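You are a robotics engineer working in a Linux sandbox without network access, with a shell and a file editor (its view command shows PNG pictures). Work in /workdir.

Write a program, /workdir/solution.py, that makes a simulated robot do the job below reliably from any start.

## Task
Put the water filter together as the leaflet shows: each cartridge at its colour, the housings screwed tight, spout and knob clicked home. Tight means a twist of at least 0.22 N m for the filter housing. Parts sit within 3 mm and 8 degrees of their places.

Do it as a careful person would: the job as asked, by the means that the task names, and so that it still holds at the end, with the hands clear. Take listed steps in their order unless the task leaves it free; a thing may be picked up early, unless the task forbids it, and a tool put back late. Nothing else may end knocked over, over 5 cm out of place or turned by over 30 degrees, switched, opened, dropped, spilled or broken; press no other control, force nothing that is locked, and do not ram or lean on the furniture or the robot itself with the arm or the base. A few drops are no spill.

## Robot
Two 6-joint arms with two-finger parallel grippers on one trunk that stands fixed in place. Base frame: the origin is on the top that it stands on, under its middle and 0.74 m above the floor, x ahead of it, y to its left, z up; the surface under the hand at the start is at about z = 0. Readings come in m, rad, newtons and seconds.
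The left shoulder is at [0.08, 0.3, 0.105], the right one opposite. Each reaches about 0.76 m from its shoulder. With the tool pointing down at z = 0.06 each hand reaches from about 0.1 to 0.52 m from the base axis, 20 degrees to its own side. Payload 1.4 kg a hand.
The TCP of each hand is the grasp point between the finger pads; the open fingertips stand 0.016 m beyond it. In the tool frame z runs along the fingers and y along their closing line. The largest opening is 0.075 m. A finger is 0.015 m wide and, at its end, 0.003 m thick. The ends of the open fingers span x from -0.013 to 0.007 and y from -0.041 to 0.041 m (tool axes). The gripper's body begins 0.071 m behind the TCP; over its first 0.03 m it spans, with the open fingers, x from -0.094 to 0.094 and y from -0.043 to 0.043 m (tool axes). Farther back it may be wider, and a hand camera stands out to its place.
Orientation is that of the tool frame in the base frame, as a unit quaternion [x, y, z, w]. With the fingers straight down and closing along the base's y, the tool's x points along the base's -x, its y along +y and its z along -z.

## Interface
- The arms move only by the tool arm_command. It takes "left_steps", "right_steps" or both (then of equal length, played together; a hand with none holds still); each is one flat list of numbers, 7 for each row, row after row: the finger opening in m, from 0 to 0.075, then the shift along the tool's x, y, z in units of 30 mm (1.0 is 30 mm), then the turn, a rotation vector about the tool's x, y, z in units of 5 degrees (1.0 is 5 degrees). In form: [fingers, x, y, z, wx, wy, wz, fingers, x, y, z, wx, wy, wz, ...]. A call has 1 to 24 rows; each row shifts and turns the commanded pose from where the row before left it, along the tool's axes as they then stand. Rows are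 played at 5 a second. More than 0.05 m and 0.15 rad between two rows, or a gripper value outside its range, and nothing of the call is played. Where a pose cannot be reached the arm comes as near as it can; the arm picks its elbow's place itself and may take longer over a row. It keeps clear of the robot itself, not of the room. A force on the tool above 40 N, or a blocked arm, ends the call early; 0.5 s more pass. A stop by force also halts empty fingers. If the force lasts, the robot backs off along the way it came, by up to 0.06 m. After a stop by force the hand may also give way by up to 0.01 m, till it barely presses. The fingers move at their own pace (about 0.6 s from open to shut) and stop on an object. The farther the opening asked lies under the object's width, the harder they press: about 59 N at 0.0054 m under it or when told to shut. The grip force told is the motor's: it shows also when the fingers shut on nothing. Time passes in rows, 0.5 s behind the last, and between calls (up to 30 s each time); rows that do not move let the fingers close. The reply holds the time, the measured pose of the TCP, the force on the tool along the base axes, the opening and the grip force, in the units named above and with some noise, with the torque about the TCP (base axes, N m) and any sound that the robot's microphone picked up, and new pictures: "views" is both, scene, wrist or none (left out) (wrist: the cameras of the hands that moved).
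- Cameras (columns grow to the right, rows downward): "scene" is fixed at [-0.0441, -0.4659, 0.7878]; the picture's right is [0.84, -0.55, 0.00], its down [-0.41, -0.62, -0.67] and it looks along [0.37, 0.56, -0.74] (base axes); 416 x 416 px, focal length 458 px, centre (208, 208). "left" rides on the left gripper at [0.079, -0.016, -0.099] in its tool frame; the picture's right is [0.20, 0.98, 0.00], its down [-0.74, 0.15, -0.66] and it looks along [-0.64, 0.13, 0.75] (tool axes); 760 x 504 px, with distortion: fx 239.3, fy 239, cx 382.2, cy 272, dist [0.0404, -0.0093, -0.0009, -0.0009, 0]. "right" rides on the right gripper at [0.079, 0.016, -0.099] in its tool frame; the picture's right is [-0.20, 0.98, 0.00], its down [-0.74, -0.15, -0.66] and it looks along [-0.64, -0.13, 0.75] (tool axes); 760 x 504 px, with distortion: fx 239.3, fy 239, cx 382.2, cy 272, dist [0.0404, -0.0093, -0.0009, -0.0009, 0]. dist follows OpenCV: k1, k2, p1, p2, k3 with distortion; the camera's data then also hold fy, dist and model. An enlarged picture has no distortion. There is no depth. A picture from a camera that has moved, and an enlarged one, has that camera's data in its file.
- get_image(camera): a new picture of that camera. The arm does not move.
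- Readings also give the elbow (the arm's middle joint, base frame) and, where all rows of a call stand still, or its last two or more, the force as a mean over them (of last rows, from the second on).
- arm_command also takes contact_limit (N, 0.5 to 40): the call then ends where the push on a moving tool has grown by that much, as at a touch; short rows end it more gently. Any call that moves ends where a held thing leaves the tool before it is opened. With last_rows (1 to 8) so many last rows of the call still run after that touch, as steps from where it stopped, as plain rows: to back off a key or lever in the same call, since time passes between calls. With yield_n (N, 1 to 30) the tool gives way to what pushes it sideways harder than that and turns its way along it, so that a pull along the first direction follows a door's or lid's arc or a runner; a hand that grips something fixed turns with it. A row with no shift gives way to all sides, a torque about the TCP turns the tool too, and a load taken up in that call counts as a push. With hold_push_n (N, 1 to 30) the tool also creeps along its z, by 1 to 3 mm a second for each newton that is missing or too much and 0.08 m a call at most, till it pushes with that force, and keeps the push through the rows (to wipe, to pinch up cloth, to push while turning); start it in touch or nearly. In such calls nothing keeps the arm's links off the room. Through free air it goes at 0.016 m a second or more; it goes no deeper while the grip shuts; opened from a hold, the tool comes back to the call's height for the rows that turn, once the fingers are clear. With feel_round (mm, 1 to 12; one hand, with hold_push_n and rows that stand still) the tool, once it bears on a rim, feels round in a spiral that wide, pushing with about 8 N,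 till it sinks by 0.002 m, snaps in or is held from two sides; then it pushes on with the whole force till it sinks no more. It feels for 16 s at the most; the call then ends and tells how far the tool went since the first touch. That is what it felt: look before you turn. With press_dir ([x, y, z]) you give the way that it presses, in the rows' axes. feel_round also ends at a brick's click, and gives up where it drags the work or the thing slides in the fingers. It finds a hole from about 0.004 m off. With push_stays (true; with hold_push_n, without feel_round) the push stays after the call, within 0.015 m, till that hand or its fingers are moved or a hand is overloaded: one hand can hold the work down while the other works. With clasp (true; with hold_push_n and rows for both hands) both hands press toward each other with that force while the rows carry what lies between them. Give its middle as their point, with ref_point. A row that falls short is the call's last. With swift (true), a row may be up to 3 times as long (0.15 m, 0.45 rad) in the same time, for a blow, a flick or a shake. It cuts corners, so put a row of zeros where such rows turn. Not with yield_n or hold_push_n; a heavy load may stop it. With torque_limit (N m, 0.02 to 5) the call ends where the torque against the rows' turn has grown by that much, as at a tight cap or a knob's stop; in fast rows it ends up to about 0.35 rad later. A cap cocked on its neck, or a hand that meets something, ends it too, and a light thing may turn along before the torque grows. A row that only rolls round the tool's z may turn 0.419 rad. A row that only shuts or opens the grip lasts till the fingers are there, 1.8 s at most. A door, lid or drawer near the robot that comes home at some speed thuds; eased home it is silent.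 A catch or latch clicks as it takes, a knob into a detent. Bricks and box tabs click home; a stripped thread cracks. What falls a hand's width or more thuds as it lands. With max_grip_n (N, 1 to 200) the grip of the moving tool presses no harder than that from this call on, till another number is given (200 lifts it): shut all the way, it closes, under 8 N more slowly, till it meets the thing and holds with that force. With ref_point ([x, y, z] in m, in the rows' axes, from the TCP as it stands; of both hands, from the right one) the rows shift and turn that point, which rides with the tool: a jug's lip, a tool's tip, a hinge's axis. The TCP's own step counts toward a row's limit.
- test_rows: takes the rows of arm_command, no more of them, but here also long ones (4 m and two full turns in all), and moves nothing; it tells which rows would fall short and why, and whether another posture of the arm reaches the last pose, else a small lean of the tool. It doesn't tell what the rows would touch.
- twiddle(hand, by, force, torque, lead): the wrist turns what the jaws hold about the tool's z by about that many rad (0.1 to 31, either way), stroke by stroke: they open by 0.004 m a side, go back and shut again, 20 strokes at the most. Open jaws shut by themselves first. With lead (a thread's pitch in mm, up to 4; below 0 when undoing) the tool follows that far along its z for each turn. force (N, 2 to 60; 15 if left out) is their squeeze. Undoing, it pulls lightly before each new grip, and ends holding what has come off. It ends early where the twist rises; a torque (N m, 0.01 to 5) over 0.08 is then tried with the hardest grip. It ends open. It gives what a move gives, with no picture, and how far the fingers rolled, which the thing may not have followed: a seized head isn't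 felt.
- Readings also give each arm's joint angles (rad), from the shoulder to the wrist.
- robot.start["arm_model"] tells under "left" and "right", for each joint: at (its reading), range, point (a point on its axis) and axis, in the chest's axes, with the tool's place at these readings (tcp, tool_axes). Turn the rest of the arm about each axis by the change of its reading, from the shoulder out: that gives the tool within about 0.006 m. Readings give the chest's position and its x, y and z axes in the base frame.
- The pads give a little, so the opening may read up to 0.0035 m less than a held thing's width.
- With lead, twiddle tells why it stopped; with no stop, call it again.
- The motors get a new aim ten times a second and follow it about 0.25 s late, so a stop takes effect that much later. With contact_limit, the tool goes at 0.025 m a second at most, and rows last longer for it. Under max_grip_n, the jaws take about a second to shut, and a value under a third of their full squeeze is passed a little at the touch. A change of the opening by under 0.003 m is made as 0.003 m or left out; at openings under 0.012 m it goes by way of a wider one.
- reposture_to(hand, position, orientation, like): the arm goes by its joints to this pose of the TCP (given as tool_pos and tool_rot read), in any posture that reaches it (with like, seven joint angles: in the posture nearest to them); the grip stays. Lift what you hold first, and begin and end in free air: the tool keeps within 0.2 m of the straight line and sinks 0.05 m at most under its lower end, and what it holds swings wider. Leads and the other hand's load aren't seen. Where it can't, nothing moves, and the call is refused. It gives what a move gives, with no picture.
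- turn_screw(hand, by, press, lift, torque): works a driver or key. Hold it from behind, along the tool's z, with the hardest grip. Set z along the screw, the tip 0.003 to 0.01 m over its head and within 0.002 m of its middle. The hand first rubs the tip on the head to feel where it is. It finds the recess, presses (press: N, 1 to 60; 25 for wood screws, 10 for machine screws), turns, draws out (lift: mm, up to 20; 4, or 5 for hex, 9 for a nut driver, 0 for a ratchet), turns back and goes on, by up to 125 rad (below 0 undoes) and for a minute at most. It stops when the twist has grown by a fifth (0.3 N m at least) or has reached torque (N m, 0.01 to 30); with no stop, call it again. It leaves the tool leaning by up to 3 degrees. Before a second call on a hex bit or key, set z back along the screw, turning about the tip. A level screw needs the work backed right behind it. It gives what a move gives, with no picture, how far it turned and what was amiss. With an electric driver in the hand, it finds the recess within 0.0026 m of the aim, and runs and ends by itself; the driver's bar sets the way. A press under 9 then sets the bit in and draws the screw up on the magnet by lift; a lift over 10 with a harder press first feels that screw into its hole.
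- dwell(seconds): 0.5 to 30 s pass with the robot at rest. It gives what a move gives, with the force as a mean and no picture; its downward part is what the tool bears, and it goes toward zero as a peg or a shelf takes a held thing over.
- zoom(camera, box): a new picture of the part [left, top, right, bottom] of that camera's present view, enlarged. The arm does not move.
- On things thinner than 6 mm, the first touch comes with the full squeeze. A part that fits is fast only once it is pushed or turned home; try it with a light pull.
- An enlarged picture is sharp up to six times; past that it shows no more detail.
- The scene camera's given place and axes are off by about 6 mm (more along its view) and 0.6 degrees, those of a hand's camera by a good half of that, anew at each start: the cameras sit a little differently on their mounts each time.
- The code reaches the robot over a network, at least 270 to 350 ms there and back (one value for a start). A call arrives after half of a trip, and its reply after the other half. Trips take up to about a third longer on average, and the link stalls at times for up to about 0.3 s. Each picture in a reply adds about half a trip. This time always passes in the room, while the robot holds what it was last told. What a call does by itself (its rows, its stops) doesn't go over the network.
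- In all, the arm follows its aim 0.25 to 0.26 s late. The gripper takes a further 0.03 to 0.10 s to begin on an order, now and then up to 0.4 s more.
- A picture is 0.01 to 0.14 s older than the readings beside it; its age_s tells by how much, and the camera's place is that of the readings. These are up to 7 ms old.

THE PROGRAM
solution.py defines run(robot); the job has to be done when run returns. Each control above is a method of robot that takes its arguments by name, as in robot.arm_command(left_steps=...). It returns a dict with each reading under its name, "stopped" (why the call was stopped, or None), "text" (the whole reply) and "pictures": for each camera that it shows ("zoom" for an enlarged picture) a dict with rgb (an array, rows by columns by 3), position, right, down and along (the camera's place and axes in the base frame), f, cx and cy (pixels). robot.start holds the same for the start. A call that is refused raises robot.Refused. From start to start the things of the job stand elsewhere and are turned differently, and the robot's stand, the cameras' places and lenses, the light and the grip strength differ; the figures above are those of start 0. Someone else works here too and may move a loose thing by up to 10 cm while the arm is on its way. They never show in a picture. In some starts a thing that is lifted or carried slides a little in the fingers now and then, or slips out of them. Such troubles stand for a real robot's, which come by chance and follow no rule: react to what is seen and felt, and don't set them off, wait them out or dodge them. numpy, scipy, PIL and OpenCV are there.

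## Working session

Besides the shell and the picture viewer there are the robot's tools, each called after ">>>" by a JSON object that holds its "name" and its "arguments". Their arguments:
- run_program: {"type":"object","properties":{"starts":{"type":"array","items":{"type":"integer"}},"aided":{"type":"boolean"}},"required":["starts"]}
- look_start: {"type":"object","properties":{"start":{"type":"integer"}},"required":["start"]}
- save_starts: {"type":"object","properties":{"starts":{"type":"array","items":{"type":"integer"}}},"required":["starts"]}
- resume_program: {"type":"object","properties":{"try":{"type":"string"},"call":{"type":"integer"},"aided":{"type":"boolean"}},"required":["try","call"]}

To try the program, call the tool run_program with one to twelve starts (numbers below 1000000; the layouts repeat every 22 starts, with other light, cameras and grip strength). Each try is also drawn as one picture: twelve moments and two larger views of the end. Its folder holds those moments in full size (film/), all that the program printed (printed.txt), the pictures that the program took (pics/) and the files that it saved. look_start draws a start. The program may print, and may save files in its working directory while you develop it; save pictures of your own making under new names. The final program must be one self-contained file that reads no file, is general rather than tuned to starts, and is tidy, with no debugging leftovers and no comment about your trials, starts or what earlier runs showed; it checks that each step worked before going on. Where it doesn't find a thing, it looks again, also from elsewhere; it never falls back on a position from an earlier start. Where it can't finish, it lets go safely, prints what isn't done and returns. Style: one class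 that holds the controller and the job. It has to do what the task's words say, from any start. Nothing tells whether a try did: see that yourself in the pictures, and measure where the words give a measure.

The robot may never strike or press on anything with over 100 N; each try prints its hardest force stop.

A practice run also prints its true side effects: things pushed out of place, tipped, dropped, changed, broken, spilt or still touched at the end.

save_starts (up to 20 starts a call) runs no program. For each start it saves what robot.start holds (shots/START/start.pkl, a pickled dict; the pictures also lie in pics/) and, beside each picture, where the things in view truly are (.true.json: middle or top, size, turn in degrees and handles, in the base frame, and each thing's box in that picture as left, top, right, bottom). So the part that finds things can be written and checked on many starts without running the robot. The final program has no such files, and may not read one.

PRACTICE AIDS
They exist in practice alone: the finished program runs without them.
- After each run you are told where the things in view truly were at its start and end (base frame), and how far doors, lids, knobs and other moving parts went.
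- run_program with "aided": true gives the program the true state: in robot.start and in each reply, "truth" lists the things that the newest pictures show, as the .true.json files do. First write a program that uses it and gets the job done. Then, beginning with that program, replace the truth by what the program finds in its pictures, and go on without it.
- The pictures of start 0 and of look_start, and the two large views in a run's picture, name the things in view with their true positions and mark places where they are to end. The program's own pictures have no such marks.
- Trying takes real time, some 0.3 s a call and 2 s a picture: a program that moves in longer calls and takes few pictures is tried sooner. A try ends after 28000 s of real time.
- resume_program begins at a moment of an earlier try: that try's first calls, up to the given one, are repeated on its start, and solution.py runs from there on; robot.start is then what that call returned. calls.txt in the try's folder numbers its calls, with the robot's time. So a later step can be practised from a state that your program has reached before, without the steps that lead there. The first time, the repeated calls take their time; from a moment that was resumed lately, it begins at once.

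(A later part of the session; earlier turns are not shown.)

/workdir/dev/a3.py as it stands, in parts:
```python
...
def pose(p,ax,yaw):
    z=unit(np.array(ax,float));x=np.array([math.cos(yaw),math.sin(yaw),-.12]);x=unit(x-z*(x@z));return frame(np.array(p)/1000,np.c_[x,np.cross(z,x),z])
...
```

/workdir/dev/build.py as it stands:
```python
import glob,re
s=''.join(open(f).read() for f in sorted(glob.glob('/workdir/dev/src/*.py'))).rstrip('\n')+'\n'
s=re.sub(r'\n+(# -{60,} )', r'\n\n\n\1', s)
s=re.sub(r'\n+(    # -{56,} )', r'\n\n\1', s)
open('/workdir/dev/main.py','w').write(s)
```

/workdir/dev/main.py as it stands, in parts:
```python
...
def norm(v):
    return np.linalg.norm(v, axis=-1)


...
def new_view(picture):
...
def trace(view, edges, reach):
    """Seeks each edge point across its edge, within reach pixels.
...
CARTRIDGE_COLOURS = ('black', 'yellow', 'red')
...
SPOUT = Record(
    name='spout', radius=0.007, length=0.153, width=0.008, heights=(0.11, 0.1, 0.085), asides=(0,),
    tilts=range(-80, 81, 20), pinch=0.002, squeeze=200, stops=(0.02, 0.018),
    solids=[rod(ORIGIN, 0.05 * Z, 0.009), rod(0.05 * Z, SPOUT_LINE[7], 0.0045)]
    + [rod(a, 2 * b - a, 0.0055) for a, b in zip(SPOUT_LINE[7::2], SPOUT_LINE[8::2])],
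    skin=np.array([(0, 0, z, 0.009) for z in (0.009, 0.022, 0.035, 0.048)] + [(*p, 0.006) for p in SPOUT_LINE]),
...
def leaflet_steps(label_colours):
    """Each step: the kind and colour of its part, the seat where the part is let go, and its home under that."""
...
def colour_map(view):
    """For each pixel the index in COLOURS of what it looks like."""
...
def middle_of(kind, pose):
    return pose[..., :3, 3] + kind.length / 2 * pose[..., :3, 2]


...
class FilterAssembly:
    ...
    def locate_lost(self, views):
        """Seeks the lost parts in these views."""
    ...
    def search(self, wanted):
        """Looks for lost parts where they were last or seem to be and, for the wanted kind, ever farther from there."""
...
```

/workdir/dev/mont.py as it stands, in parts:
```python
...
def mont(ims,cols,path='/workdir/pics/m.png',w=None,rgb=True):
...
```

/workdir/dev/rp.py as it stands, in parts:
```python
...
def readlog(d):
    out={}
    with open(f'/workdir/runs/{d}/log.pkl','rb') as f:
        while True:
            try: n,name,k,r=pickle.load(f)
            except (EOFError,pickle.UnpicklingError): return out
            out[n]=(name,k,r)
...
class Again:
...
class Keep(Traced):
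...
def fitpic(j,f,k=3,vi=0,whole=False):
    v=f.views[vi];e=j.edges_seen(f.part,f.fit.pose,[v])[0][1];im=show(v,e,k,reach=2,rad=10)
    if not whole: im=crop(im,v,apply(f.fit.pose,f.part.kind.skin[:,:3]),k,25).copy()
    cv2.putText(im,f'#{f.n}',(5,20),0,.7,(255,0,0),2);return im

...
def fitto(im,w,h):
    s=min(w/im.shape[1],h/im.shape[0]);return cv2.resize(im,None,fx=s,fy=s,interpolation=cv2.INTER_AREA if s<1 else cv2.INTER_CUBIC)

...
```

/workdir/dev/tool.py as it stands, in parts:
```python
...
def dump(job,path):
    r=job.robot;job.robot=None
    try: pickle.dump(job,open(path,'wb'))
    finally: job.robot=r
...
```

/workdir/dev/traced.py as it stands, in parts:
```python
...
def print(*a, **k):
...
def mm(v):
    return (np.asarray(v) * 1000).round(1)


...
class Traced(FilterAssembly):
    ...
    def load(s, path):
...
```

```bash
cd /workdir/dev; sed -n 535,622p main.py; sed -n 660,690p main.py; sed -n 705,858p main.py
```

```text
NECK_TOP, SPIGOT_TOP = 0.0615, 0.08
STEM, STEM_TOP = np.array([-0.026, -0.114, BASE_TOP]), 0.06
SOCKET, SOCKET_TOP = np.array([0.02, -0.138, BASE_TOP]), 0.063
HOLDER, HOLDER_TOP = np.array([0.15, -0.16, BOARD_TOP]), 0.028
RAIL_TOP = 0.019
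RESTS = np.array([(0.135, y, 0.0145) for y in (0.195, 0.103, 0.011)])       # pairs of rails, for a seal each
RAILS = [box(rest + side * Y, (0.031, 0.002, 0.0045)) for rest in RESTS for side in (-0.0135, 0.0135)]


def post(foot, top, radius):
    return rod(foot, (foot[0], foot[1], top), radius)


FITTINGS = [post(neck, top, radius) for neck in NECKS for top, radius in ((NECK_TOP, 0.022), (SPIGOT_TOP, 0.006))] \
    + [post(STEM, STEM_TOP, 0.004), post(SOCKET, SOCKET_TOP, 0.012), post(HOLDER, HOLDER_TOP, 0.011)] + RAILS
FLOORS = [BOARD] + [box(rest, (0.031, 0.016, 0.0045)) for rest in RESTS] + [BASE]

# Tints: the direction of a colour in the log ratios of red and blue to green, and its least strength.
TINTS = {'yellow': (0.2, -0.98, 0.25), 'red': (0.96, -0.29, 0.4), 'blue': (-0.75, 0.66, 0.12),
         'teal': (-0.99, -0.1, 0.4)}
CARTRIDGE_COLOURS = ('black', 'yellow', 'red')
COLOURS = ['unseen', 'plain', 'dusky', 'black', 'chrome', *TINTS]
HUES = {'yellow': np.array([0.5, 0.5, -1]), 'red': np.array([1, -0.5, -0.5]), 'black': -LIGHT,
        'blue': np.array([-1, 0, 1]), 'teal': np.array([-1, 0.7, 0.3]), 'chrome': ANY}
SPOUT_LINE = np.array([(0, 0, z) for z in np.arange(0.056, 0.112, 0.008)]
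                      + [(0.032 - 0.032 * math.cos(a), 0, 0.1165 + 0.032 * math.sin(a))
                         for a in np.linspace(0, 2.9, 12)])


def probes(inside, outside):
    """Points that should and should not show a part's colour, with weights.

    Their coordinates (mm) run across the line of sight, toward the eye, toward the rim that outlines the
    top, and along the axis.
    """
    return np.vstack([np.c_[np.array(points) / 1000, np.full(len(points), weight / len(points))]
                      for points, weight in ((inside, 1), (outside, -1.5))])


def solid_probes(radius, length, rows):
    def outline(r, beyond):
        sides = [(side * r, 0, 0, z) for side in (-1, 1) for z in np.linspace(0.1, 0.9, rows) * length]
        return sides + [(r * math.sin(a), 0, way * r * math.cos(a), z) for a in (-0.8, 0, 0.8)
                        for way, z in ((1, length + beyond), (-1, -beyond))]

    return probes(outline(0.75 * radius, -3) + [(0, 0, 0, length / 2)], outline(radius + 4, 2))


def round_kind(name, radius, length, **details):
    skin = [(*(radius * out + z * Z), 0) for z in np.linspace(0, length, 2 + int(length / 0.02)) for out in spokes(12)]
    return Record(name=name, radius=radius, length=length, solids=[rod(ORIGIN, length * Z, radius)],
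                  skin=np.array(skin), **details)


# A part is gripped at one of the heights on its axis, or that far aside of it, with the tool tilted against
# it by one of the tilts (degrees), and pinched so far beyond the TCP. On its way down to its seat it is
# measured anew at each of the stops.
SEAL = round_kind(
    'seal', 0.028, 0.004, width=0.005, heights=(0.0015,), asides=(-0.0255, 0.0255), tilts=(0, 10, 20),
    pinch=0.013, squeeze=15, stops=(0.019, 0.003, 0),
    probes=probes(np.c_[25.5 * spokes(16), [2] * 16], np.c_[np.vstack([17 * spokes(8), 34 * spokes(8)]), [2] * 16]))
CARTRIDGE = round_kind(
    'cartridge', 0.0172, 0.09, width=0.0345, heights=(0.076, 0.06, 0.045), asides=(0,), tilts=range(-90, 91, 15),
    pinch=0.003, squeeze=35, stops=(0.024, 0.022),
    probes=probes([(x, y, 0, z) for x, y in ((-12, 12), (0, 17), (12, 12)) for z in (14, 35, 55, 76)],
                  [(x, 0, 0, z) for x in (-22, 22) for z in (20, 45, 70)]
                  + [(x, 16, 0, z) for x in (-8, 8) for z in (3, 87)] + [(0, 0, 13, 90), (0, 0, -13, 0)]))
HOUSING = round_kind(
    'housing', 0.0268, 0.112, width=0.052, heights=(0.1, 0.075, 0.056, 0.025), asides=(0,), tilts=range(-90, 91, 15),
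    pinch=0.002, squeeze=40, stops=(0.099, 0.08, 0.008, 0.005), probes=solid_probes(27, 112, 4))
KNOB = round_kind(
    'knob', 0.0127, 0.022, width=0.025, heights=(0.013,), asides=(0,), tilts=range(-90, 91, 15),
    pinch=0.008, squeeze=45, stops=(0.015, 0.013), probes=solid_probes(13, 22, 2))
SPOUT = Record(
    name='spout', radius=0.007, length=0.153, width=0.008, heights=(0.11, 0.1, 0.085), asides=(0,),
    tilts=range(-80, 81, 20), pinch=0.002, squeeze=200, stops=(0.02, 0.018),
    solids=[rod(ORIGIN, 0.05 * Z, 0.009), rod(0.05 * Z, SPOUT_LINE[7], 0.0045)]
    + [rod(a, 2 * b - a, 0.0055) for a, b in zip(SPOUT_LINE[7::2], SPOUT_LINE[8::2])],
    skin=np.array([(0, 0, z, 0.009) for z in (0.009, 0.022, 0.035, 0.048)] + [(*p, 0.006) for p in SPOUT_LINE]),
    probes=probes([(0, 0, 0, z) for z in (6, 20, 30, 40)] + [(x, 0, 0, z) for x, _, z in 1000 * SPOUT_LINE[1::2]],
                  [(x, 0, 0, z) for x in (-11, 11) for z in (6, 60, 80, 100, 120)] + [(0, 0, 0, -10), (0, 0, 0, 150)]
                  + [(32, 0, 0, 137), (32, 0, 0, 160), (52, 0, 0, 122), (75, 0, 0, 126)]))
# The ways in which a seal can hang on the rim of its neck.
ASKEW = np.vstack([frame(ORIGIN, turn(Z, WAYS)) @ frame((off, 0, rise), turn(Y, tilt))
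                   for off, rise, tilt in ((0.001, 0.0075, 0.32), (0.0065, 0.0095, 0.39))])
THREAD = 0.0095                                             # how far a housing sinks as it is screwed on
SNAP = 0.002                                                # and the spout as it clicks
TIGHT = 0.22                                                # N m
    return np.vstack(rows)


def part_edges(part, eye):
    """The edges that the part shows to an eye, both in the part's frame."""
    kind, colour = part.kind, HUES[part.colour]
    if kind is SEAL:
        return np.vstack([rim_edges(eye, radius, height, way, 0.001, colour, side)
                          for radius, side in ((0.028, 1), (0.023, -1)) for height, way in ((0, -Z), (0.004, Z))])
    if kind is CARTRIDGE:
        ends = (0, -1), (kind.length, 1)
        bores = [circle(z * Z, 0.0063, 12, -LIGHT, way * unit(eye - z * Z)[2] > 0.35) for z, way in ends]
        rims = [rim_edges(eye, 0.0177, z, way * Z, 0.0005, ANY)[::2] for z, way in ends]
        return np.vstack([band_edges(eye, 0.0172, (0.0075, 0.0825), colour, count=16)] + bores + rims)
    if kind is HOUSING:
        rows = np.vstack([band_edges(eye, 0.0264, (0.094, 0.112), colour, (None, 0.003), 4),
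                          band_edges(eye, 0.0268, (0, 0.016), colour, (0, None), 3)])
        inner = (rows[:, 2] > 0.015) & (rows[:, 2] < 0.095) & (abs(rows[:, 8]) == 1)
        rows[inner, 9:] = ANY
        rows[inner & (rows[:, 8] * (eye[2] - rows[:, 2]) > 0), :2] *= 0.865       # seen through the clear wall
        tube = band_edges(eye, 0.0255, (0.022, 0.088), ANY, count=8)
        return np.vstack([rows, tube[abs(tube[:, 5]) > 0.5]])
    if kind is KNOB:
        return band_edges(eye, 0.0127, (0, 0.022), colour, (0.0005, 0.003), 5)
    rows = [band_edges(eye, 0.009, (0.015, 0.047), ANY, count=8), rim_edges(eye, 0.005, 0, -Z, 0.001, ANY)[::2]]
    for a, b in zip(SPOUT_LINE, SPOUT_LINE[1:]):
        for sign in (1, -1):
            out = grazing(a, b, 0.0045, eye, sign * np.cross(b - a, eye - a))
            rows.append(line(a + 0.0045 * out, b + 0.0045 * out, 2, out, ANY, abs(unit(b - a) @ unit(eye - a)) < 0.9))
    return np.vstack(rows)

# ---------------------------------------------------------------- finding parts

def colour_map(view):
    """For each pixel the index in COLOURS of what it looks like."""
    pixels = view.image[::4, ::4].reshape(-1, 3)
    white = pixels[np.argsort(pixels.sum(1))[int(0.78 * len(pixels)):int(0.96 * len(pixels))]].mean(0)
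    logs = np.log(view.image / white + 0.05).astype(np.float32)
    redness, blueness, light = logs[..., 0] - logs[..., 1], logs[..., 2] - logs[..., 1], logs.mean(-1)
    window = np.ones((17, 17), np.uint8)
    around, ground = (cv2.morphologyEx(light, how, window) for how in (cv2.MORPH_CLOSE, cv2.MORPH_OPEN))
    colours = np.where(light < -0.95, COLOURS.index('dusky'), COLOURS.index('plain')).astype(np.uint8)
    colours[light > ground + 0.17] = COLOURS.index('chrome')
    colours[light < np.clip(around - 0.3, -1.4, -0.95)] = COLOURS.index('black')
    for name, (red, blue, least) in TINTS.items():
        strength = red * redness + blue * blueness - 1.5 * np.maximum(abs(blue * redness - red * blueness) - 0.04, 0)
        colours[strength > least + 0.3 * (light < -1.5)] = COLOURS.index(name)
    return colours * view.free


def read_labels(views):
    """The colours of the three labels on the base."""
    points = LABELS[:, None] + np.linspace(-0.012, 0.012, 5)[:, None] * Y
    seen = np.hstack([sample(view.colours, project(view, points), cv2.INTER_NEAREST) for view in views])
    return max(permutations(CARTRIDGE_COLOURS),
               key=lambda order: sum(np.sum(row == COLOURS.index(colour)) for row, colour in zip(seen, order)))


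def silhouette(view, solids):
    """The pixels that these solids cover."""
    covered = np.zeros_like(view.free)
    for solid in solids:
        rim = spokes(12) if solid.round else grid((-1, 1), (-1, 1), [0])
        points = apply(solid.pose, np.vstack([rim + z * Z for z in np.linspace(-1, 1, 5)]) * solid.half)
        pixels = project(view, points[(points - view.pose[:3, 3]) @ view.pose[:3, 2] > 0.01])
        if len(pixels) > 2:
            cv2.fillConvexPoly(covered, cv2.convexHull(np.rint(pixels).astype(np.int32)), 1)
    return cv2.dilate(covered, np.ones((3, 3), np.uint8)) > 0


def likeness(view, colour, explained, screens):
    """1 where the view shows this colour, -1 where it shows bare room, about 0 where it tells nothing."""
    values = {'unseen': 0, 'plain': -1, 'chrome': -1, 'dusky': 0.2 if colour == 'black' else -1, colour: 1}
    like = np.float32([values.get(name, -0.2) for name in COLOURS])[view.colours]
    like[silhouette(view, view.solids + screens) & (like < 0)] = 0
    like[silhouette(view, explained + view.solids * (colour in ('black', 'chrome'))) & (like > 0)] = 0
    return like


def probe_points(kind, poses, eye):
    """The kind's probes as they lie, for this eye, on a part at each of these poses."""
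    axis, to_eye = poses[:, :3, 2], eye - middle_of(kind, poses)
    across = poses[:, :3, 0] if kind is SPOUT else unit(np.cross(axis, to_eye))
    front = np.cross(across, axis)
    rim = front * np.where(dot(axis, to_eye) > 0, -1, 1)[:, None]
    return kind.probes[:, :4] @ np.stack([across, front, rim, axis], 1) + poses[:, None, :3, 3]


def match(kind, poses, views, likes, solids=None):
    """How many views' worth of evidence there is for a part at each pose, and how many could tell."""
    score, telling, weights = 0.0, 0.0, kind.probes[:, 4]
    for view, like in zip(views, likes):
        points = probe_points(kind, poses, view.pose[:3, 3])
        values = sample(like, project(view, points))
        if solids is not None:
            values *= ~hidden(view.pose[:3, 3], points.reshape(-1, 3), solids).reshape(values.shape)
        if kind is CARTRIDGE:                               # seen end on, it shows only a white cap
            values *= abs(dot(poses[:, :3, 2], unit(view.pose[:3, 3] - middle_of(kind, poses))))[:, None] < 0.9
        score = score + np.where(weights > 0, values, np.maximum(values, 0)) @ weights
        telling = telling + abs(values) @ np.maximum(weights, 0)
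    return score, telling


def floor_under(points):
    heights = np.zeros(points.shape[:-1])
    for slab in FLOORS:
        over = np.all(abs(points[..., :2] - slab.pose[:2, 3]) < slab.half[:2], -1)
        heights = np.where(over, slab.pose[2, 3] + slab.half[2], heights)
    return heights


def posed(kind, middles, axes):
    return frame(middles - kind.length / 2 * axes[..., 2], axes)


def middle_of(kind, pose):
    return pose[..., :3, 3] + kind.length / 2 * pose[..., :3, 2]


def table_spots(step):
    low, high = CLUTTER.pose[:3, 3] - CLUTTER.half, CLUTTER.pose[:3, 3] + CLUTTER.half
    spots = grid(np.arange(low[0] + step / 2, high[0], step), np.arange(low[1] + step / 2, high[1], step), [0])
    spots[:, 2] = floor_under(spots)
    return spots[distance(spots, [LEAFLET]) > 0]


def likely_poses(kind, spots, views, likes):
    """Standing poses and lying poses at those of the spots where the views show the most of the part's colour."""
    standing, lying = np.eye(3)[None], turn(Z, WAYS[:12]) @ turn(Y, math.pi / 2)
    if kind is SPOUT:
        lying = np.vstack([turn(Z, np.arange(48) * math.tau / 48) @ turn(X, side * 1.615) for side in (1, -1)])
    postures = [(kind.length / 2, standing)] * (kind is not SPOUT) + [(kind.radius, lying)] * (kind is not SEAL)
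    for height, axes in postures:
        points = (spots + height * Z)[:, None] + (0.025 * spokes(5) if kind is SEAL else ORIGIN[None])
        shown = sum(np.maximum(sample(like, project(view, points)), -0.5).mean(1) for view, like in zip(views, likes))
        best = np.argsort(-shown)[:min(400, len(spots) // 15)]
        yield posed(kind, (spots[best] + height * Z)[:, None], axes).reshape(-1, 4, 4)


def best_near(kind, pose, pivot, spread, views, likes, random):
    """The pose that matches the views best, within about this spread along and about the pivot's axes."""
    def poses(steps):
        return pivot @ frame(steps[..., :3] * spread[:3], turn(steps[..., 3:] * spread[3:])) @ inverse(pivot) @ pose

    step, width = np.zeros(6), np.ones(6)
    for _ in range(5):
        steps = step + width * random.normal(size=(200, 6))
        best = steps[np.argsort(0.01 * norm(steps) ** 2 - match(kind, poses(steps), views, likes)[0])[:20]]
        step, width = best.mean(0), 0.8 * best.std(0) + 0.2 * width
    return poses(step)


def flipped(kind, pose):
    return pose @ frame(kind.length * Z, turn(X, math.pi))


def at_rest(kind, pose):
    """The pose made to stand or lie flat on what is under it, or None if it is far from doing so."""
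    middle, axis = middle_of(kind, pose), pose[:3, 2]
    standing = np.sign(axis[2]) * Z, kind.length / 2, 0.09 if kind is SEAL else 0.3
    for ideal, height, slack in (standing, (unit(axis * [1, 1, 0]), kind.radius, 0.04)):
        place = middle * [1, 1, 0] + (floor_under(middle) + height) * Z
        if norm(ideal - axis) < slack and norm(place - middle) < 0.006 and kind is not SPOUT:
            return posed(kind, place, aligned(axis, ideal) @ pose[:3, :3])
    return None


def end_vote(part, view, solids):
    """Above 0 if the view bears out which end of the part is the open one: only the closed end looks smooth."""
    kind, vote = part.kind, 0.0
    face = np.vstack([ring / 4 * spokes(4 * ring) for ring in (1, 2, 3, 4)])
    x, y = face[:, :2].T
    smooth = np.c_[x * 0 + 1, x, y, x * x, x * y, y * y]
    for end, way in ((0, -1), (kind.length, 1)):
        points = apply(part.pose, face * (kind.radius - 0.0075) + end * Z)
        to_eye = view.pose[:3, 3] - points.mean(0)
        facing = way * unit(to_eye) @ part.pose[:3, 2]
        pixels = facing * 1.7 * kind.radius * view.focal[0] / norm(to_eye)
        if 0.42 < facing < 0.88 and pixels > 14 and in_sight(view, points, solids).all():
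            logs = np.log(sample(view.image, project(view, points)) + 10)
            rough = norm(np.std(logs - smooth @ np.linalg.lstsq(smooth, logs, rcond=None)[0], 0))
            vote -= way * np.clip(math.log(rough / 0.08) / 0.4, -1, 1) * min(pixels / 25, 1)
    return vote
```

```bash
cd /workdir/dev; cat raw.py; cat dbg.txt; ls ../runs/055_start214 | head -20; ls ../runs/055_start214 | wc -l
```

```text
"""raw.py dir:n ... : raw pictures"""
from rp import *
ims=[];logs={}
for x in sys.argv[1:]:
    d,n=x.split(':');logs.setdefault(d,None);logs[d]=logs[d] or readlog(d);n=int(n)
    while not logs[d][n][2]['pictures']: n-=1
    r=decoded(logs[d][n][2]);im=list(r['pictures'].values())[0]['rgb'].copy();cv2.putText(im,f'{d}:{n}',(5,20),0,.7,(255,0,0),2);ims.append(im)
mont(ims,2)


# ================================================================ development harness
import pickle, time, os, functools
RESUME = None
DROPS = {}
import builtins, sys


def print(*a, **k):
    if os.getcwd().endswith('/dev'):
        return builtins.print(*a, **k)
    with open('trace.txt', 'a') as h:
        builtins.print(*a, file=h)
    if str(a[0]).startswith(('Not fitted', 'The filter is')):
        builtins.print(*a)


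np.set_printoptions(precision=3, suppress=True, linewidth=170)
KINDS = {k.name: k for k in (SEAL, CARTRIDGE, HOUSING, KNOB, SPOUT)}
TRUE_NAMES = {'seal': 'seal', 'cartridge': 'cartridge', 'housing': 'filter housing', 'knob': 'knob', 'spout': 'filter spout'}


def mm(v):
    return (np.asarray(v) * 1000).round(1)


class Logged:
    drop = None

    def __init__(s, robot, n=0):
        s._r, s._f, s.start, s.Refused, s.n, s.last, s.truth = robot, open('log.pkl', 'wb'), robot.start, robot.Refused, n, robot.start, []
        s._put('start', {}, robot.start)

    def _put(s, name, k, r):
        r = dict(r)
        r['pictures'] = {c: {**p, 'rgb': cv2.imencode('.png', np.asarray(p['rgb']))[1]} for c, p in r.get('pictures', {}).items()}
        pickle.dump((s.n, name, k, r), s._f)
        s._f.flush()

    def __getattr__(s, name):
        f = getattr(s._r, name)

        def call(**k):
            s.n += 1
            if name == 'arm_command' and s.drop is not None:
                key = [c for c in k if c.endswith('_steps')][0]
                rows = np.array(k[key]).reshape(-1, 7)
                at = int(s.drop[0] * (len(rows) - 1))
                rows[at:at + 3, 0] = s.drop[1]
                k[key], s.drop = np.vstack([rows, np.zeros((5, 7))])[:max(24, len(rows))].ravel().tolist(), None
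            try:
                r = f(**k)
            except s.Refused as e:
                s.n -= 1
                raise
            s._put(name, k, r)
            s.last = r if 'time' in r else s.last
            if r.get('pictures'):
                s.truth = r.get('truth', [])
            odd = [l for l in r['text'].split('\n') if not l.startswith(('left_', 'right_', 'chest', 'time', 'stopped', 'left joints allow', 'right joints allow')) and name != 'get_image']
            if r.get('stopped') or odd:
                print(f'      #{s.n}', r.get('stopped') or '', *odd)
            return r
        return call


def pname(p):
    return f'{p.colour} {p.kind.name}'


def pstr(p):
    return 'lost' if p.pose is None else f'{mm(p.pose[:3, 3])} ax {mm(p.pose[:3, 2]).round()}'


class Traced(FilterAssembly):
    base_true = None
    keep_states = True

    def say(s, *a):
        print(f'#{s.robot.n} {s.robot.last.get("time", 0):.0f}s', *a, flush=True)

    def versus(s, p):
        for t in s.robot.truth:
            if t['name'] == 'water filter base':
                s.base_true = frame(np.array(t['centre']) * [1, 1, 0], turn(Z, math.radians(t['yaw'] + 90)))
        T = [t for t in s.robot.truth if TRUE_NAMES[p.kind.name] in t['name'] and (p.kind is not HOUSING or 'seal' not in t['name'])]
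        s.true = None
        if s.base_true is None or not T or p.pose is None:
            return ''
        mid = middle_of(p.kind, p.pose) + (0.029 * p.pose[:3, 0] + 0.0025 * p.pose[:3, 2] if p.kind is SPOUT else 0)
        P = apply(inverse(s.base_true), np.array([t['centre'] for t in T]))
        i = np.argmin(norm(P - mid))
        s.true = P[i]
        yaw = f'yaw {math.degrees(math.atan2(p.pose[1, 0], p.pose[0, 0])):.1f}/{T[i]["yaw"]} ' * (p.kind is SPOUT)
        return f'{yaw}ERR {mm(mid - P[i])} tilt {math.degrees(math.acos(np.clip(p.pose[2, 2], -1, 1))):.1f}/{T[i].get("tilt", 0)}'

    def save(s):
        if s.keep_states:
            pickle.dump({k: v for k, v in vars(s).items() if k not in ('robot', 'reply')}, open(f'state{s.robot.n}.pkl', 'wb'))

    def load(s, path):
        vars(s).update(pickle.load(open(path, 'rb')), loaded=True)
        for p in s.parts + s.steps:
            p.kind = KINDS[p.kind.name]
        for a in s.arms:
            vars(a).setdefault('told_mounts', [])
        for a in s.steps:
            vars(a).setdefault('misses', 0)

    loaded = False

    def open_up(s):
        if not s.loaded:
            super().open_up()

    def prepare(s):
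        if s.loaded:
            return
        super().prepare()
        s.steps = s.steps[DROPS.get('first', 0):]
        s.say('prepared; station', mm(s.station[:3, 3]), [st.colour for st in s.steps[3:6]])
        for p in s.parts:
            print('    ', pname(p), pstr(p), 'vote', round(p.vote, 2), s.versus(p))

    def advance(s, step):
        s.save()
        if [st is step for st in s.steps].index(True) > DROPS.get('until', 99):
            s.look_scene()
            raise StopIteration
        s.say('=== step', [st is step for st in s.steps].index(True), pname(step), 'try', step.tries)
        return super().advance(step)

    def recover(s, step):
        s.say('=== recover')
        return super().recover(step)

    def play(s, arm, path, touching=False):
        s.depth = getattr(s, 'depth', 0) + 1
        if s.depth > 1:
            s.say('  RESYNC', arm.name, mm(tool_steps(np.array([arm.q, path[-1]]))[0]), s.reply[arm.name + '_force'])
        try:
            return super().play(arm, path, touching)
        finally:
            s.depth -= 1

    def route(s, arm, goal, *a):
        r = super().route(arm, goal, *a)
        if r is not None and arm.held is not None and DROPS.get(arm.held.kind.name, 0) > 0:
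            import random
            if random.random() < DROPS.get('p', 1):
                DROPS[arm.held.kind.name] -= 1
                s.robot.drop = random.uniform(0.15, 0.85), min(arm.width + 0.012, WIDEST)
                s.say('  TEST DROP', s.robot.drop)
        if r is None:
            print('      no route', a)
        return r

    def watch(s):
        known = vars(s).setdefault('known', [])
        for t in s.robot.truth:
            c = np.array(t['centre'])
            near = min(norm(c - s.robot.last[a.name + '_tool_pos']) for a in s.arms)
            if not any(n == t['name'] and norm(c - k) < 0.005 for n, k in known):
                if s.robot.n > 3 and sum(n == t['name'] for n, k in known) >= (3 if 'housing' in t['name'] else 1) and near > 0.11:
                    s.say('  TRUTH', t['name'], mm(c if s.base_true is None else apply(inverse(s.base_true), c[None])[0]), t.get('tilt'), t['yaw'])
                if near > 0.11 or not any(a.held for a in s.arms):
                    known.append((t['name'], c))

    def look_scene(s):
        v = super().look_scene()
        v.n = s.robot.n
        s.watch()
        return v

    def inspect(s, arm, needed=True):
        import random
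        key = 'blind_' + arm.held.kind.name
        if needed and (getattr(s, 'blind', 0) or DROPS.get(key, 0) > 0 and random.random() < 0.3):
            s.blind = 1 - getattr(s, 'blind', 0)
            DROPS[key] -= s.blind
            raise RuntimeError('TEST DROP blind')
        old, s.hush = arm.in_hand, []
        super().inspect(arm, needed)
        F, s.hush = s.hush, None
        k = int(np.argmax([f.support for f in F]))
        print(f'        inspect H{k}', [round(f.support) for f in F], f'share {F[k].share:.2f} of {F[k].good / max(F[k].share, .01):.0f}', pstr(arm.held),
              'moved', mm(middle_of(arm.held.kind, arm.held.pose) - middle_of(arm.held.kind, tool_pose(arm) @ old)), s.versus(arm.held))

    def look(s, arm):
        v = super().look(arm)
        v.n = s.robot.n
        s.watch()
        s.say('  look', arm.name[0], v.fit.good, round(v.fit.share, 2), '' if v.fit.sound else 'UNS')
        return v

    def measure(s, part, views, *a, **k):
        old = part.pose
        f = super().measure(part, views, *a, **k)
        p = Record(kind=part.kind, pose=f.pose)
        if s.keep_states and not getattr(s, 'hush', None):
            lean = [Record(**{k: x for k, x in vars(v).items() if k not in ('image', 'colours', 'free', 'fit')}, free=cv2.imencode('.png', v.free)[1]) for v in views]
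            s.versus(p)
            with open('fits.meta', 'ab') as h:
                pickle.dump(Record(n=s.robot.n, kind=part.kind.name, colour=part.colour, views=lean, old=old, pose=f.pose, args=a, true=s.true,
                                   held=getattr(s, 'hush', None) is not None, hiding=s.hiding(part), sound=f.sound), h)
        if getattr(s, 'hush', None) is not None:
            s.hush.append(f)
            return f
        print(f'        measure {pname(part)} n{len(views)} good {f.good} share {f.share:.2f} score {f.score:.2f}/{f.telling:.2f}', '' if f.sound else 'UNSOUND',
              pstr(p), 'moved', mm(middle_of(part.kind, f.pose) - middle_of(part.kind, old)), s.versus(p))
        return f

    def lose(s, part):
        s.say('  LOST', pname(part), pstr(part))
        return super().lose(part)

    def grasp(s, arm, part, grip):
        s.say('take', pname(part), pstr(part), arm.name, 'AWKWARD' * part.awkward, f'tilt {math.degrees(math.atan2(-(grip[2, 0]), -grip[2, 2])):.0f} at {mm(grip[:3, 3])}')
        return super().grasp(arm, part, grip)

    def grip(s, arm, opening, *a, **k):
        w = super().grip(arm, opening, *a, **k)
        if opening == 0 and not getattr(s, 'quiet', False):
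            s.say('  shut', mm(w), s.reply[arm.name + '_finger_force'])
        return w

    def lower(s, arm, pose, height):
        try:
            return super().lower(arm, pose, height)
        finally:
            s.say('  lower', mm(height), pstr(arm.held) if arm.held else '')

    def press(s, arm, pose, force, *a, **k):
        r = super().press(arm, pose, force, *a, **k)
        s.say('  press', force, pstr(arm.held), s.reply[arm.name + '_force'], 'CLICK' * s.clicked)
        return r

    def find_seat(s, arm, seat):
        if arm.held.kind is KNOB and DROPS.get('knoberr'):
            import random
            by = random.choice([-1, 1]) * DROPS.pop('knoberr') / 1000
            arm.in_hand = shifted(arm.in_hand, by * unit(arm.in_hand[:3, 3] - arm.mount[:3, 3]))
            s.say('  TEST KNOB ERROR', by)
            s.lower(arm, seat, 0.013 + abs(by) * (by < 0))
        return super().find_seat(arm, seat)

    def turn_housing(s, part, step, work):
        super().turn_housing(part, step, work)
        if part.fast and DROPS.get('unscrew') and step is s.steps[5 + DROPS['unscrew']]:
            DROPS.pop('unscrew')
            s.say('  TEST DROP unscrew')
            part.pose = shifted(part.pose, 0.006 * Z)

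    def measure_spout(s, part, home):
        s.hush = F = []
        try:
            super().measure_spout(part, home)
        finally:
            s.hush = None
        F.sort(key=lambda f: -f.support)
        s.say('  spout', s.versus(part), [(round(math.degrees(step_between(home, f.pose)[5]), 1), round(f.support)) for f in F[:12:2]], round(F[0].share, 2))

    def put_aside(s, arm):
        s.say('PUT ASIDE', pname(arm.held))
        return super().put_aside(arm)

    def tamp(s, part, home):
        s.say('tamp', pstr(part))
        return super().tamp(part, home)

    def set_down(s, arm, pose):
        s.say('set down at', mm(pose[:3, 3]), pose[:3, 2])
        return super().set_down(arm, pose)

    def best_stroke(s, *a):
        b = super().best_stroke(*a)
        s.say(f'screw {b[0].name} tilt {math.degrees(math.acos(-b[1][0, 2, 2])):.0f} x {15 * len(b[1]) - 15}')
        return b

    def stroke(s, arm, tools, squeeze, *a, **k):
        s.quiet = True
        t = super().stroke(arm, tools, squeeze, *a, **k)
        s.quiet = False
        s.say('  stroke', squeeze, len(tools), 'twist', t)
        return t

    def sweep(s, arm, tools, touching):
        t = super().sweep(arm, tools, touching)
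        if touching and len(tools) == 2:
            print('        twist', t)
        return t


def run(robot):
    job = Traced(Logged(robot, RESUME[1] if RESUME else 0))
    if RESUME:
        job.load(f'/workdir/runs/{RESUME[0]}/state{RESUME[1]}.pkl')
        job.note(robot.start)
    for st in job.steps:
        st.tries = min(st.tries, 2)
    try:
        job.run()
    except StopIteration:
        pass
    job.say('end; cpu', round(time.process_time()))
calls.txt
film
film.png
fits.meta
log.pkl
pics
printed.txt
solution.py
state119.pkl
state181.pkl
state245.pkl
state314.pkl
state350.pkl
state41.pkl
state412.pkl
state55.pkl
trace.txt
17
```

```bash
cd /workdir/dev; cat rp.py; for d in 214 220 204 208; do grep -A14 "slipped out" ../runs/055_start$d/trace.txt | grep -v "^        measure" | cut -c1-150 | head -12; done; python raw.py 055_start214:60 055_start220:60 055_start204:63 055_start208:65
```

```text
"""replay of a logged try"""
import sys,glob,re
sys.path.insert(0,'/workdir/dev')
exec(open('/workdir/dev/build.py').read())
open('/workdir/dev/traced.py','w').write(open('/workdir/dev/main.py').read()+open('/workdir/dev/dbg.txt').read())
from traced import *
import traced,tool
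from tool import show,plate,side,mont
class Stop(Exception): pass
def readlog(d):
    out={}
    with open(f'/workdir/runs/{d}/log.pkl','rb') as f:
        while True:
            try: n,name,k,r=pickle.load(f)
            except (EOFError,pickle.UnpicklingError): return out
            out[n]=(name,k,r)
def decoded(r): return {**r,'pictures':{c:{**p,'rgb':cv2.imdecode(p['rgb'],1)} for c,p in r.get('pictures',{}).items()}}
class Again:
    class Refused(Exception): pass
    def __init__(s,log,n,until): s.log,s.n,s.until,s.truth=log,n,until,[];s.start=s.last=decoded(log[min(log)][2])
    def __getattr__(s,name):
        def call(**k):
            if s.n>=s.until or s.n+1 not in s.log: raise Stop
            s.n+=1;nm,k0,r=s.log[s.n]
            if nm!=name: print('DIVERGED at',s.n,nm,name);raise Stop
            if 'refused' in r: raise s.Refused(r['refused'])
            r=decoded(r);s.last=r if 'time' in r else s.last
            if r['pictures']: s.truth=r.get('truth',[])
            return r
        return call
class Keep(Traced):
    keep_states=False
    def look(s,arm):
        v=super().look(arm);v.n=s.robot.n;v.arm=arm;s.views[s.robot.n]=v;return v
    def look_scene(s):
        v=super().look_scene();v.n=s.robot.n;s.views[s.robot.n]=v;return v
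    def measure(s,part,views,*a,**k):
        old=part.pose;f=super().measure(part,views,*a,**k);s.fits.append(Record(n=s.robot.n,part=part,old=old,views=views,args=a,fit=f,hiding=s.hiding(part)));return f
def job_at(d,until,since=None):
    """replays from the last saved state before `since` up to call `until`"""
    log=readlog(d);ns=sorted(int(re.findall(r'state(\d+)',f)[0]) for f in glob.glob(f'/workdir/runs/{d}/state*.pkl'))
    ns=[n for n in ns if n<=(until-1 if since is None else since)];n=ns[-1] if ns else 0
    j=Keep(Again(log,n,until));j.views={};j.fits=[]
    if ns:
        j.load(f'/workdir/runs/{d}/state{n}.pkl');j.reply=[decoded(log[k][2]) for k in range(n,min(log)-1,-1) if log[k][0]!='get_image' and 'refused' not in log[k][2]][0]
        next(st for st in j.steps if st.part is None).tries-=1
    try: j.run()
    except Stop: pass
    return j
def pe(part,v,pose=None):
    pose=part.pose if pose is None else pose
    return moved(pose,part_edges(part,apply(inverse(pose),v.pose[None,:3,3])[0]))
def crop(im,v,pts,k,pad=40):
    p=(project(v,pts)+.5)*k;lo=np.maximum(p.min(0)-pad*k,0).astype(int);hi=(p.max(0)+pad*k).astype(int);return im[lo[1]:hi[1],lo[0]:hi[0]]
def fitpic(j,f,k=3,vi=0,whole=False):
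    v=f.views[vi];e=j.edges_seen(f.part,f.fit.pose,[v])[0][1];im=show(v,e,k,reach=2,rad=10)
    if not whole: im=crop(im,v,apply(f.fit.pose,f.part.kind.skin[:,:3]),k,25).copy()
    cv2.putText(im,f'#{f.n}',(5,20),0,.7,(255,0,0),2);return im

def loadfits(kind=None,pat='*'):
    out=[x for f in sorted(glob.glob(f'/workdir/dev/fits/{pat}.pkl')) for x in pickle.load(open(f,'rb')) if kind in(None,x.kind)]
    for x in out: x.view.image=x.view.image.astype(np.float32);x.kind=KINDS[x.kind]
    return out
def xpic(x,pose=None,k=3,edges=True):
    pose=x.pose if pose is None else pose;v=x.view;e=pe(x,v,pose);e=e[in_sight(v,e[:,:3],x.hiding)]
    im=crop(show(v,e if edges else None,k,reach=2,rad=12),v,apply(pose,x.kind.skin[:,:3]),k,15).copy();cv2.putText(im,f'{x.d[4:]} {x.n}',(5,20),0,.7,(255,0,0),2);return im
def fitto(im,w,h):
    s=min(w/im.shape[1],h/im.shape[0]);return cv2.resize(im,None,fx=s,fy=s,interpolation=cv2.INTER_AREA if s<1 else cv2.INTER_CUBIC)

def loadmeta(kind=None,pat='*',held=None,where='/workdir/dev/fits/{}.meta'):
    for f in sorted(glob.glob(where.format(pat))):
        with open(f,'rb') as h:
            while True:
                try: x=pickle.load(h)
                except (EOFError,pickle.UnpicklingError): break
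                if kind in(None,x.kind) and held in(None,x.held):
                    x.kind=KINDS[x.kind];v=x.view;v.image=cv2.GaussianBlur(cv2.imdecode(v.png,1).astype(np.float32),(0,0),.6);v.free=cv2.imdecode(v.free,0)
                    if not hasattr(x,'d'): x.d=f.split('/')[-2]
                    yield x

def metas(d,kind=None,held=None):
    """fits of a run, with their pictures"""
    log=None
    with open(f'/workdir/runs/{d}/fits.meta','rb') as h:
        while True:
            try: x=pickle.load(h)
            except (EOFError,pickle.UnpicklingError): return
            if kind in(None,x.kind) and held in(None,x.held):
                log=log or readlog(d)
                x.kind=KINDS[x.kind];x.d=d
                for v in x.views:
                    pic=list(decoded(log[v.n][2])['pictures'].values())[0]
                    v.image=new_view(pic).image;v.free=cv2.imdecode(v.free,0);v.colours=colour_map(v)
                x.view=x.views[-1]
                yield x
Setback: the spout slipped out of the fingers.
#54 196s === recover
#55 198s === step 0 chrome spout try 3
#56 198s   TRUTH filter spout [ -70. -222.   47.] 119 -72.0
#58 202s   look l 55 0.95 
#60 213s   look l 179 0.94 
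#62 226s   look l 218 0.99 
Setback: the spout slipped out of the fingers.
#54 184s === recover
#55 185s === step 0 chrome spout try 3
#56 185s   TRUTH filter housing [ -43. -219.   66.] 0 -86.0
#56 185s   TRUTH filter spout [  24. -227.   38.] 109 -33.0
#58 192s   look r 187 0.94 
#60 201s   look r 119 0.88 
Setback: the spout slipped out of the fingers.
#57 202s === recover
#58 204s === step 0 chrome spout try 3
#59 204s   TRUTH filter spout [  42. -201.   21.] 67 -77.0
#61 211s   look r 146 0.97 
#64 225s   look r 169 0.99 
#66 236s   look r 206 0.97 
Setback: the spout slipped out of the fingers.
#59 197s === recover
#60 198s === step 0 chrome spout try 3
#61 198s   TRUTH filter spout [  48. -168.   28.] 72 -86.0
#63 203s   look r 214 0.91 
#67 220s   look l 228 0.93 
#69 232s   look l 146 0.87 
```

View /workdir/pics/m.png

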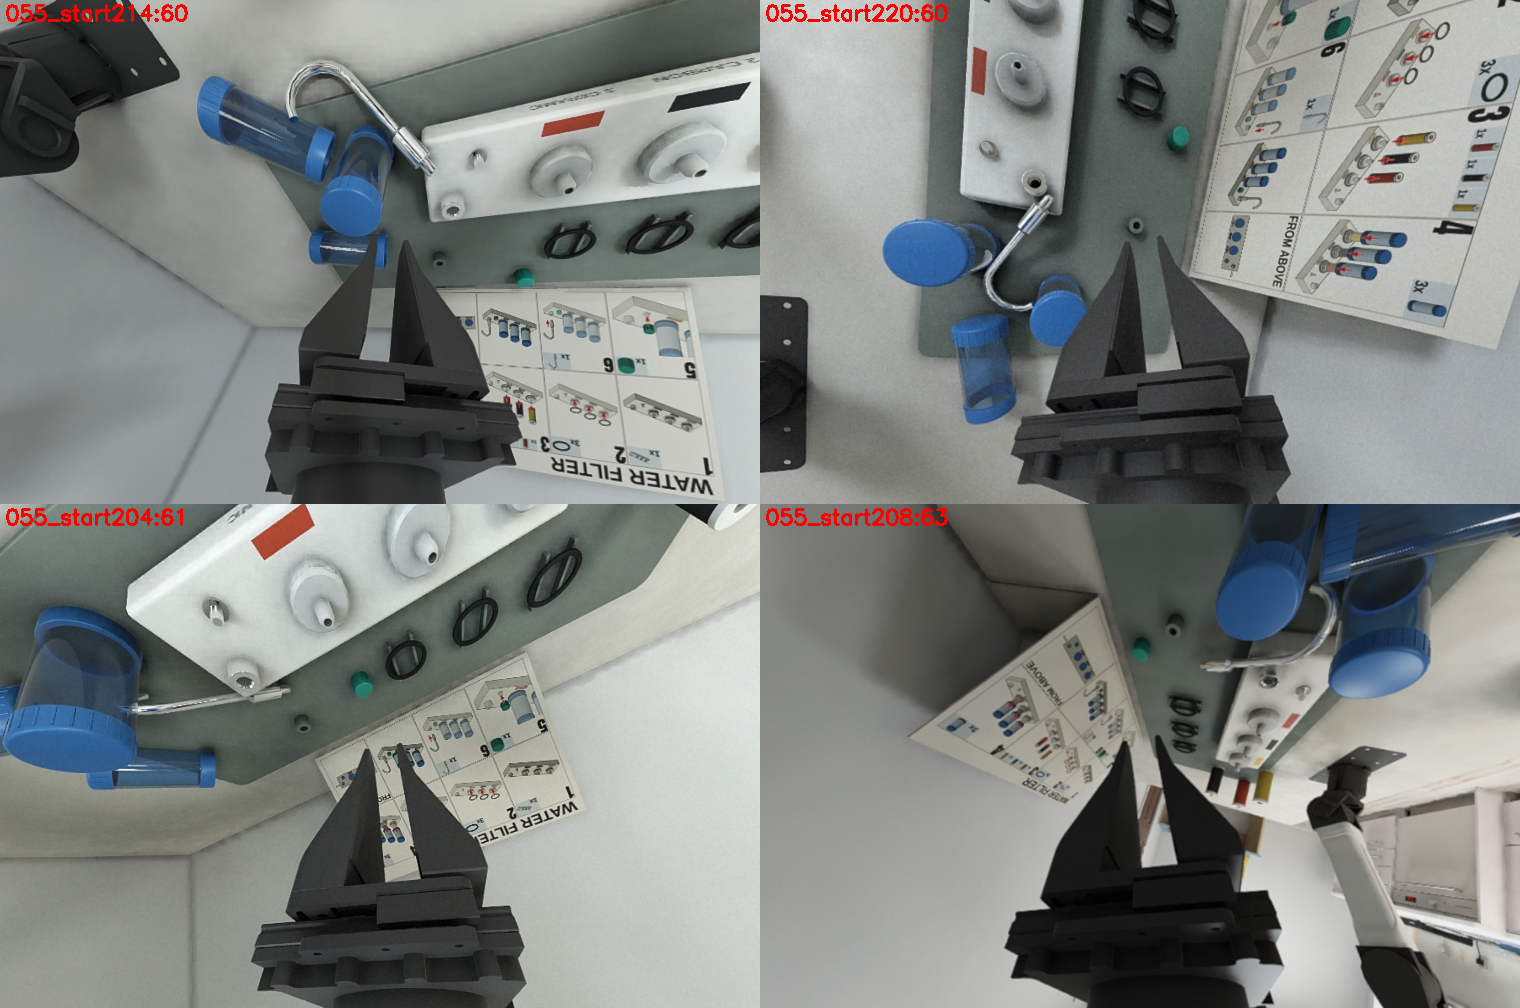

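```bash
cd /workdir/dev; cat > l0.py <<'E'
from rp import *
out={}
for d in (214,220,204,208,212,200,216,207,221):
    d=f'055_start{d}'
    tr=open(f'/workdir/runs/{d}/trace.txt').read()
    m=re.search(r'slipped out.*?#(\d+) \S+ === step',tr,re.S)
    if not m: print(d,'no slip');continue
    n0=int(m.group(1));t=re.search(r'TRUTH filter spout \[(.*?)\] (\S+) (\S+)',tr[m.start():])
    views={};log=readlog(d)
    with open(f'/workdir/runs/{d}/fits.meta','rb') as h:
        while len(views)<7:
            try: x=pickle.load(h)
            except Exception: break
            if x.n>n0 and x.kind=='spout':
                if x.held: break
                for v in x.views:
                    if v.n>n0: views[v.n]=v
    for v in views.values():
        v.png=list(log[v.n][2]['pictures'].values())[0]
    out[d]=(n0,t.groups() if t else None,[views[k] for k in sorted(views)])
    print(d,n0,out[d][1],sorted(views),flush=True)
pickle.dump(out,open('lean.pkl','wb'))
E
time python l0.py
```

```text
055_start214 55 (' -70. -222.   47.', '119', '-72.0') [56, 58, 60, 62, 64, 69, 75]
055_start220 55 ('  24. -227.   38.', '109', '-33.0') [56, 58, 60, 62, 64, 67, 69]
055_start204 58 ('  42. -201.   21.', '67', '-77.0') [59, 61, 64, 66, 68, 71, 73]
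055_start208 60 ('  48. -168.   28.', '72', '-86.0') [61, 63, 67, 69, 71, 73, 75]
055_start212 62 (' 148. -244.   18.', '92', '-147.0') [63, 65, 70, 81, 88]
055_start200 56 ('  75. -234.   18.', '93', '-144.0') [57, 59, 61, 66]
055_start216 58 (' -42. -190.   35.', '106', '133.0') [59, 62, 64, 66, 71, 74, 77]
055_start207 59 ('  83. -248.   18.', '93', '-180.0') [60, 63]
055_start221 58 ('  86. -229.   18.', '93', '-35.0') [59, 61]
real	0m1.683s
user	0m1.374s
sys	0m0.487s
```

```bash
cd /workdir/dev; cat > l1.py <<'E'
from rp import *
import time
D=pickle.load(open('lean.pkl','rb'))
class R:
    Refused=Exception;n=0;truth=[];last={}
def case(d):
    n0,t,views=D[d];log=readlog(d)
    r=Again(log,n0,n0);j=Keep(r);j.views={};j.fits=[]
    j.load(f'/workdir/runs/{d}/state{n0}.pkl')
    j.steps=leaflet_steps(CARTRIDGE_COLOURS)
    for v in views:
        if not hasattr(v,'image'):
            p=dict(v.png);p['rgb']=cv2.imdecode(p['rgb'],1);v.image=new_view(p).image;v.free=cv2.imdecode(v.free,0);v.colours=colour_map(v)
    sp=[p for p in j.parts if p.kind is SPOUT][0]
    j.parts=[p for p in j.parts if p.pose is not None or p is sp]
    return j,sp,views,np.array(t[0].split(),float)/1000,t
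if __name__=='__main__':
  ims=[]
  for d in (sys.argv[2:] or D):
    d=d if 'start' in d else '055_start'+d
    j,sp,views,true,t=case(d);j.hush=[]
    for n in eval(sys.argv[1]):
        sp.pose=None;t0=time.time();j.fits=[]
        j.locate_lost(views[:n])
        def err(p): return mm(middle_of(SPOUT,p)+0.029*p[:3,0]+0.0025*p[:3,2]-true)
        print(d[4:],n,'found' if sp.pose is not None else 'no',err(sp.pose) if sp.pose is not None else '',t[1],f'{time.time()-t0:.1f}s',' | '.join(f'e{norm(err(f.fit.pose)):.0f} t{math.degrees(math.acos(f.fit.pose[2,2])):.0f} sh{f.fit.share:.2f} {f.fit.score:.1f}/{f.fit.telling:.1f}{"" if f.fit.sound else "U"}' for f in j.fits),flush=True)
    f=min(j.fits,key=lambda f:norm(err(f.fit.pose)))
    for vi in (1,2):
        try: ims.append(fitto(fitpic(j,f,3,min(vi,len(f.views)-1)),380,300))
        except Exception as e: pass
  ims=[cv2.copyMakeBorder(i,0,300-i.shape[0],0,380-i.shape[1],0) for i in ims];mont(ims,4)
E
python l1.py "(3,5)" 2>&1 | cut -c1-220
```

```text
start214 3 no  119 4.4s e28 t109 sh0.46 0.1/1.1U | e353 t91 sh0.48 0.7/1.2 | e216 t1 sh0.20 -0.6/1.8U | e172 t5 sh0.32 0.1/1.8U
start214 5 no  119 6.4s e76 t92 sh0.46 -0.2/1.3U | e342 t94 sh0.30 0.0/2.4U | e205 t3 sh0.23 -0.5/2.4U | e172 t5 sh0.31 0.1/2.4U
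start220 3 no  109 4.0s e535 t91 sh0.39 -0.0/0.3U | e340 t91 sh0.24 -0.2/1.2U | e177 t1 sh0.40 0.4/1.2U | e141 t2 sh0.28 -0.1/1.8U
start220 5 no  109 5.4s e91 t103 sh0.64 -0.1/0.3U | e340 t91 sh0.24 -0.2/1.2U | e176 t2 sh0.34 0.2/1.8U | e107 t4 sh0.28 -0.1/1.8U
start204 3 no  67 3.4s e212 t93 sh0.14 0.3/0.3U | e65 t87 sh0.30 0.0/1.2U | e107 t5 sh0.35 0.2/1.2U | e143 t4 sh0.28 -0.1/1.2U
start204 5 no  67 6.1s e40 t86 sh0.43 0.7/1.8U | e386 t89 sh0.42 0.5/1.2U | e147 t2 sh0.28 -0.2/2.4U | e110 t3 sh0.26 -0.3/2.4U
start208 3 no  72 4.5s e297 t97 sh0.36 -0.2/1.5U | e30 t91 sh0.37 0.3/1.2U | e92 t6 sh0.18 -0.5/1.2U | e122 t5 sh0.41 0.7/1.8U
start208 5 no  72 6.3s e506 t83 sh0.65 -0.4/0.6U | e26 t87 sh0.27 -0.2/2.4U | e94 t8 sh0.18 -1.0/2.4U | e122 t6 sh0.26 -0.4/3.0U
start212 3 found [ 2.3 -3.4 -1.7] 92 3.5s e4 t92 sh0.88 2.4/2.7 | e348 t89 sh0.25 -0.1/0.6U | e121 t4 sh0.26 -0.2/1.8U | e185 t4 sh0.30 0.0/1.2U
start212 5 found [ 2.  -2.1  2.3] 92 5.9s e4 t98 sh0.54 3.3/4.0 | e348 t89 sh0.25 -0.1/0.6U | e92 t3 sh0.29 -0.1/3.0U | e185 t4 sh0.30 0.0/1.2U
start200 3 found [ 1.8 -2.3 -1.2] 93 4.1s e3 t92 sh0.87 1.5/1.5 | e308 t88 sh0.39 0.2/0.6U | e156 t5 sh0.17 -0.8/1.8U | e177 t2 sh0.27 -0.2/1.8U
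start200 5 found [ 1.9 -2.8 -1.7] 93 6.8s e4 t92 sh0.74 1.8/2.3 | e329 t89 sh0.52 0.4/0.6 | e155 t3 sh0.19 -0.9/2.4U | e177 t2 sh0.27 -0.2/1.8U
start216 3 no  106 6.2s e36 t89 sh0.47 -0.5/1.3U | e86 t98 sh0.32 0.1/1.8U | e223 t3 sh0.40 0.4/1.2U | e101 t5 sh0.33 0.2/1.8U
start216 5 no  106 6.5s e31 t86 sh0.39 -0.4/2.1U | e262 t97 sh0.28 -0.2/2.4U | e223 t2 sh0.31 0.1/2.4U | e99 t5 sh0.27 -0.3/3.0U
start207 3 no  93 3.5s e99 t92 sh0.43 -0.3/0.4U | e345 t85 sh0.41 0.2/0.6U | e117 t3 sh0.30 0.0/1.2U | e190 t3 sh0.28 -0.0/0.6U
start207 5 no  93 3.1s e102 t93 sh0.51 -0.6/0.4U | e345 t85 sh0.41 0.2/0.6U | e117 t3 sh0.30 0.0/1.2U | e190 t3 sh0.28 -0.0/0.6U
start221 3 found [98.  62.6 71.2] 93 3.5s e82 t100 sh0.51 0.1/0.3 | e418 t91 sh0.33 0.1/1.2U | e136 t5 sh0.85 1.1/0.6 | e178 t3 sh0.47 0.7/1.2
start221 5 found [98.  62.6 71.2] 93 3.4s e82 t99 sh0.55 0.2/0.3 | e418 t91 sh0.33 0.1/1.2U | e136 t5 sh0.85 1.1/0.6 | e178 t3 sh0.47 0.7/1.2
```

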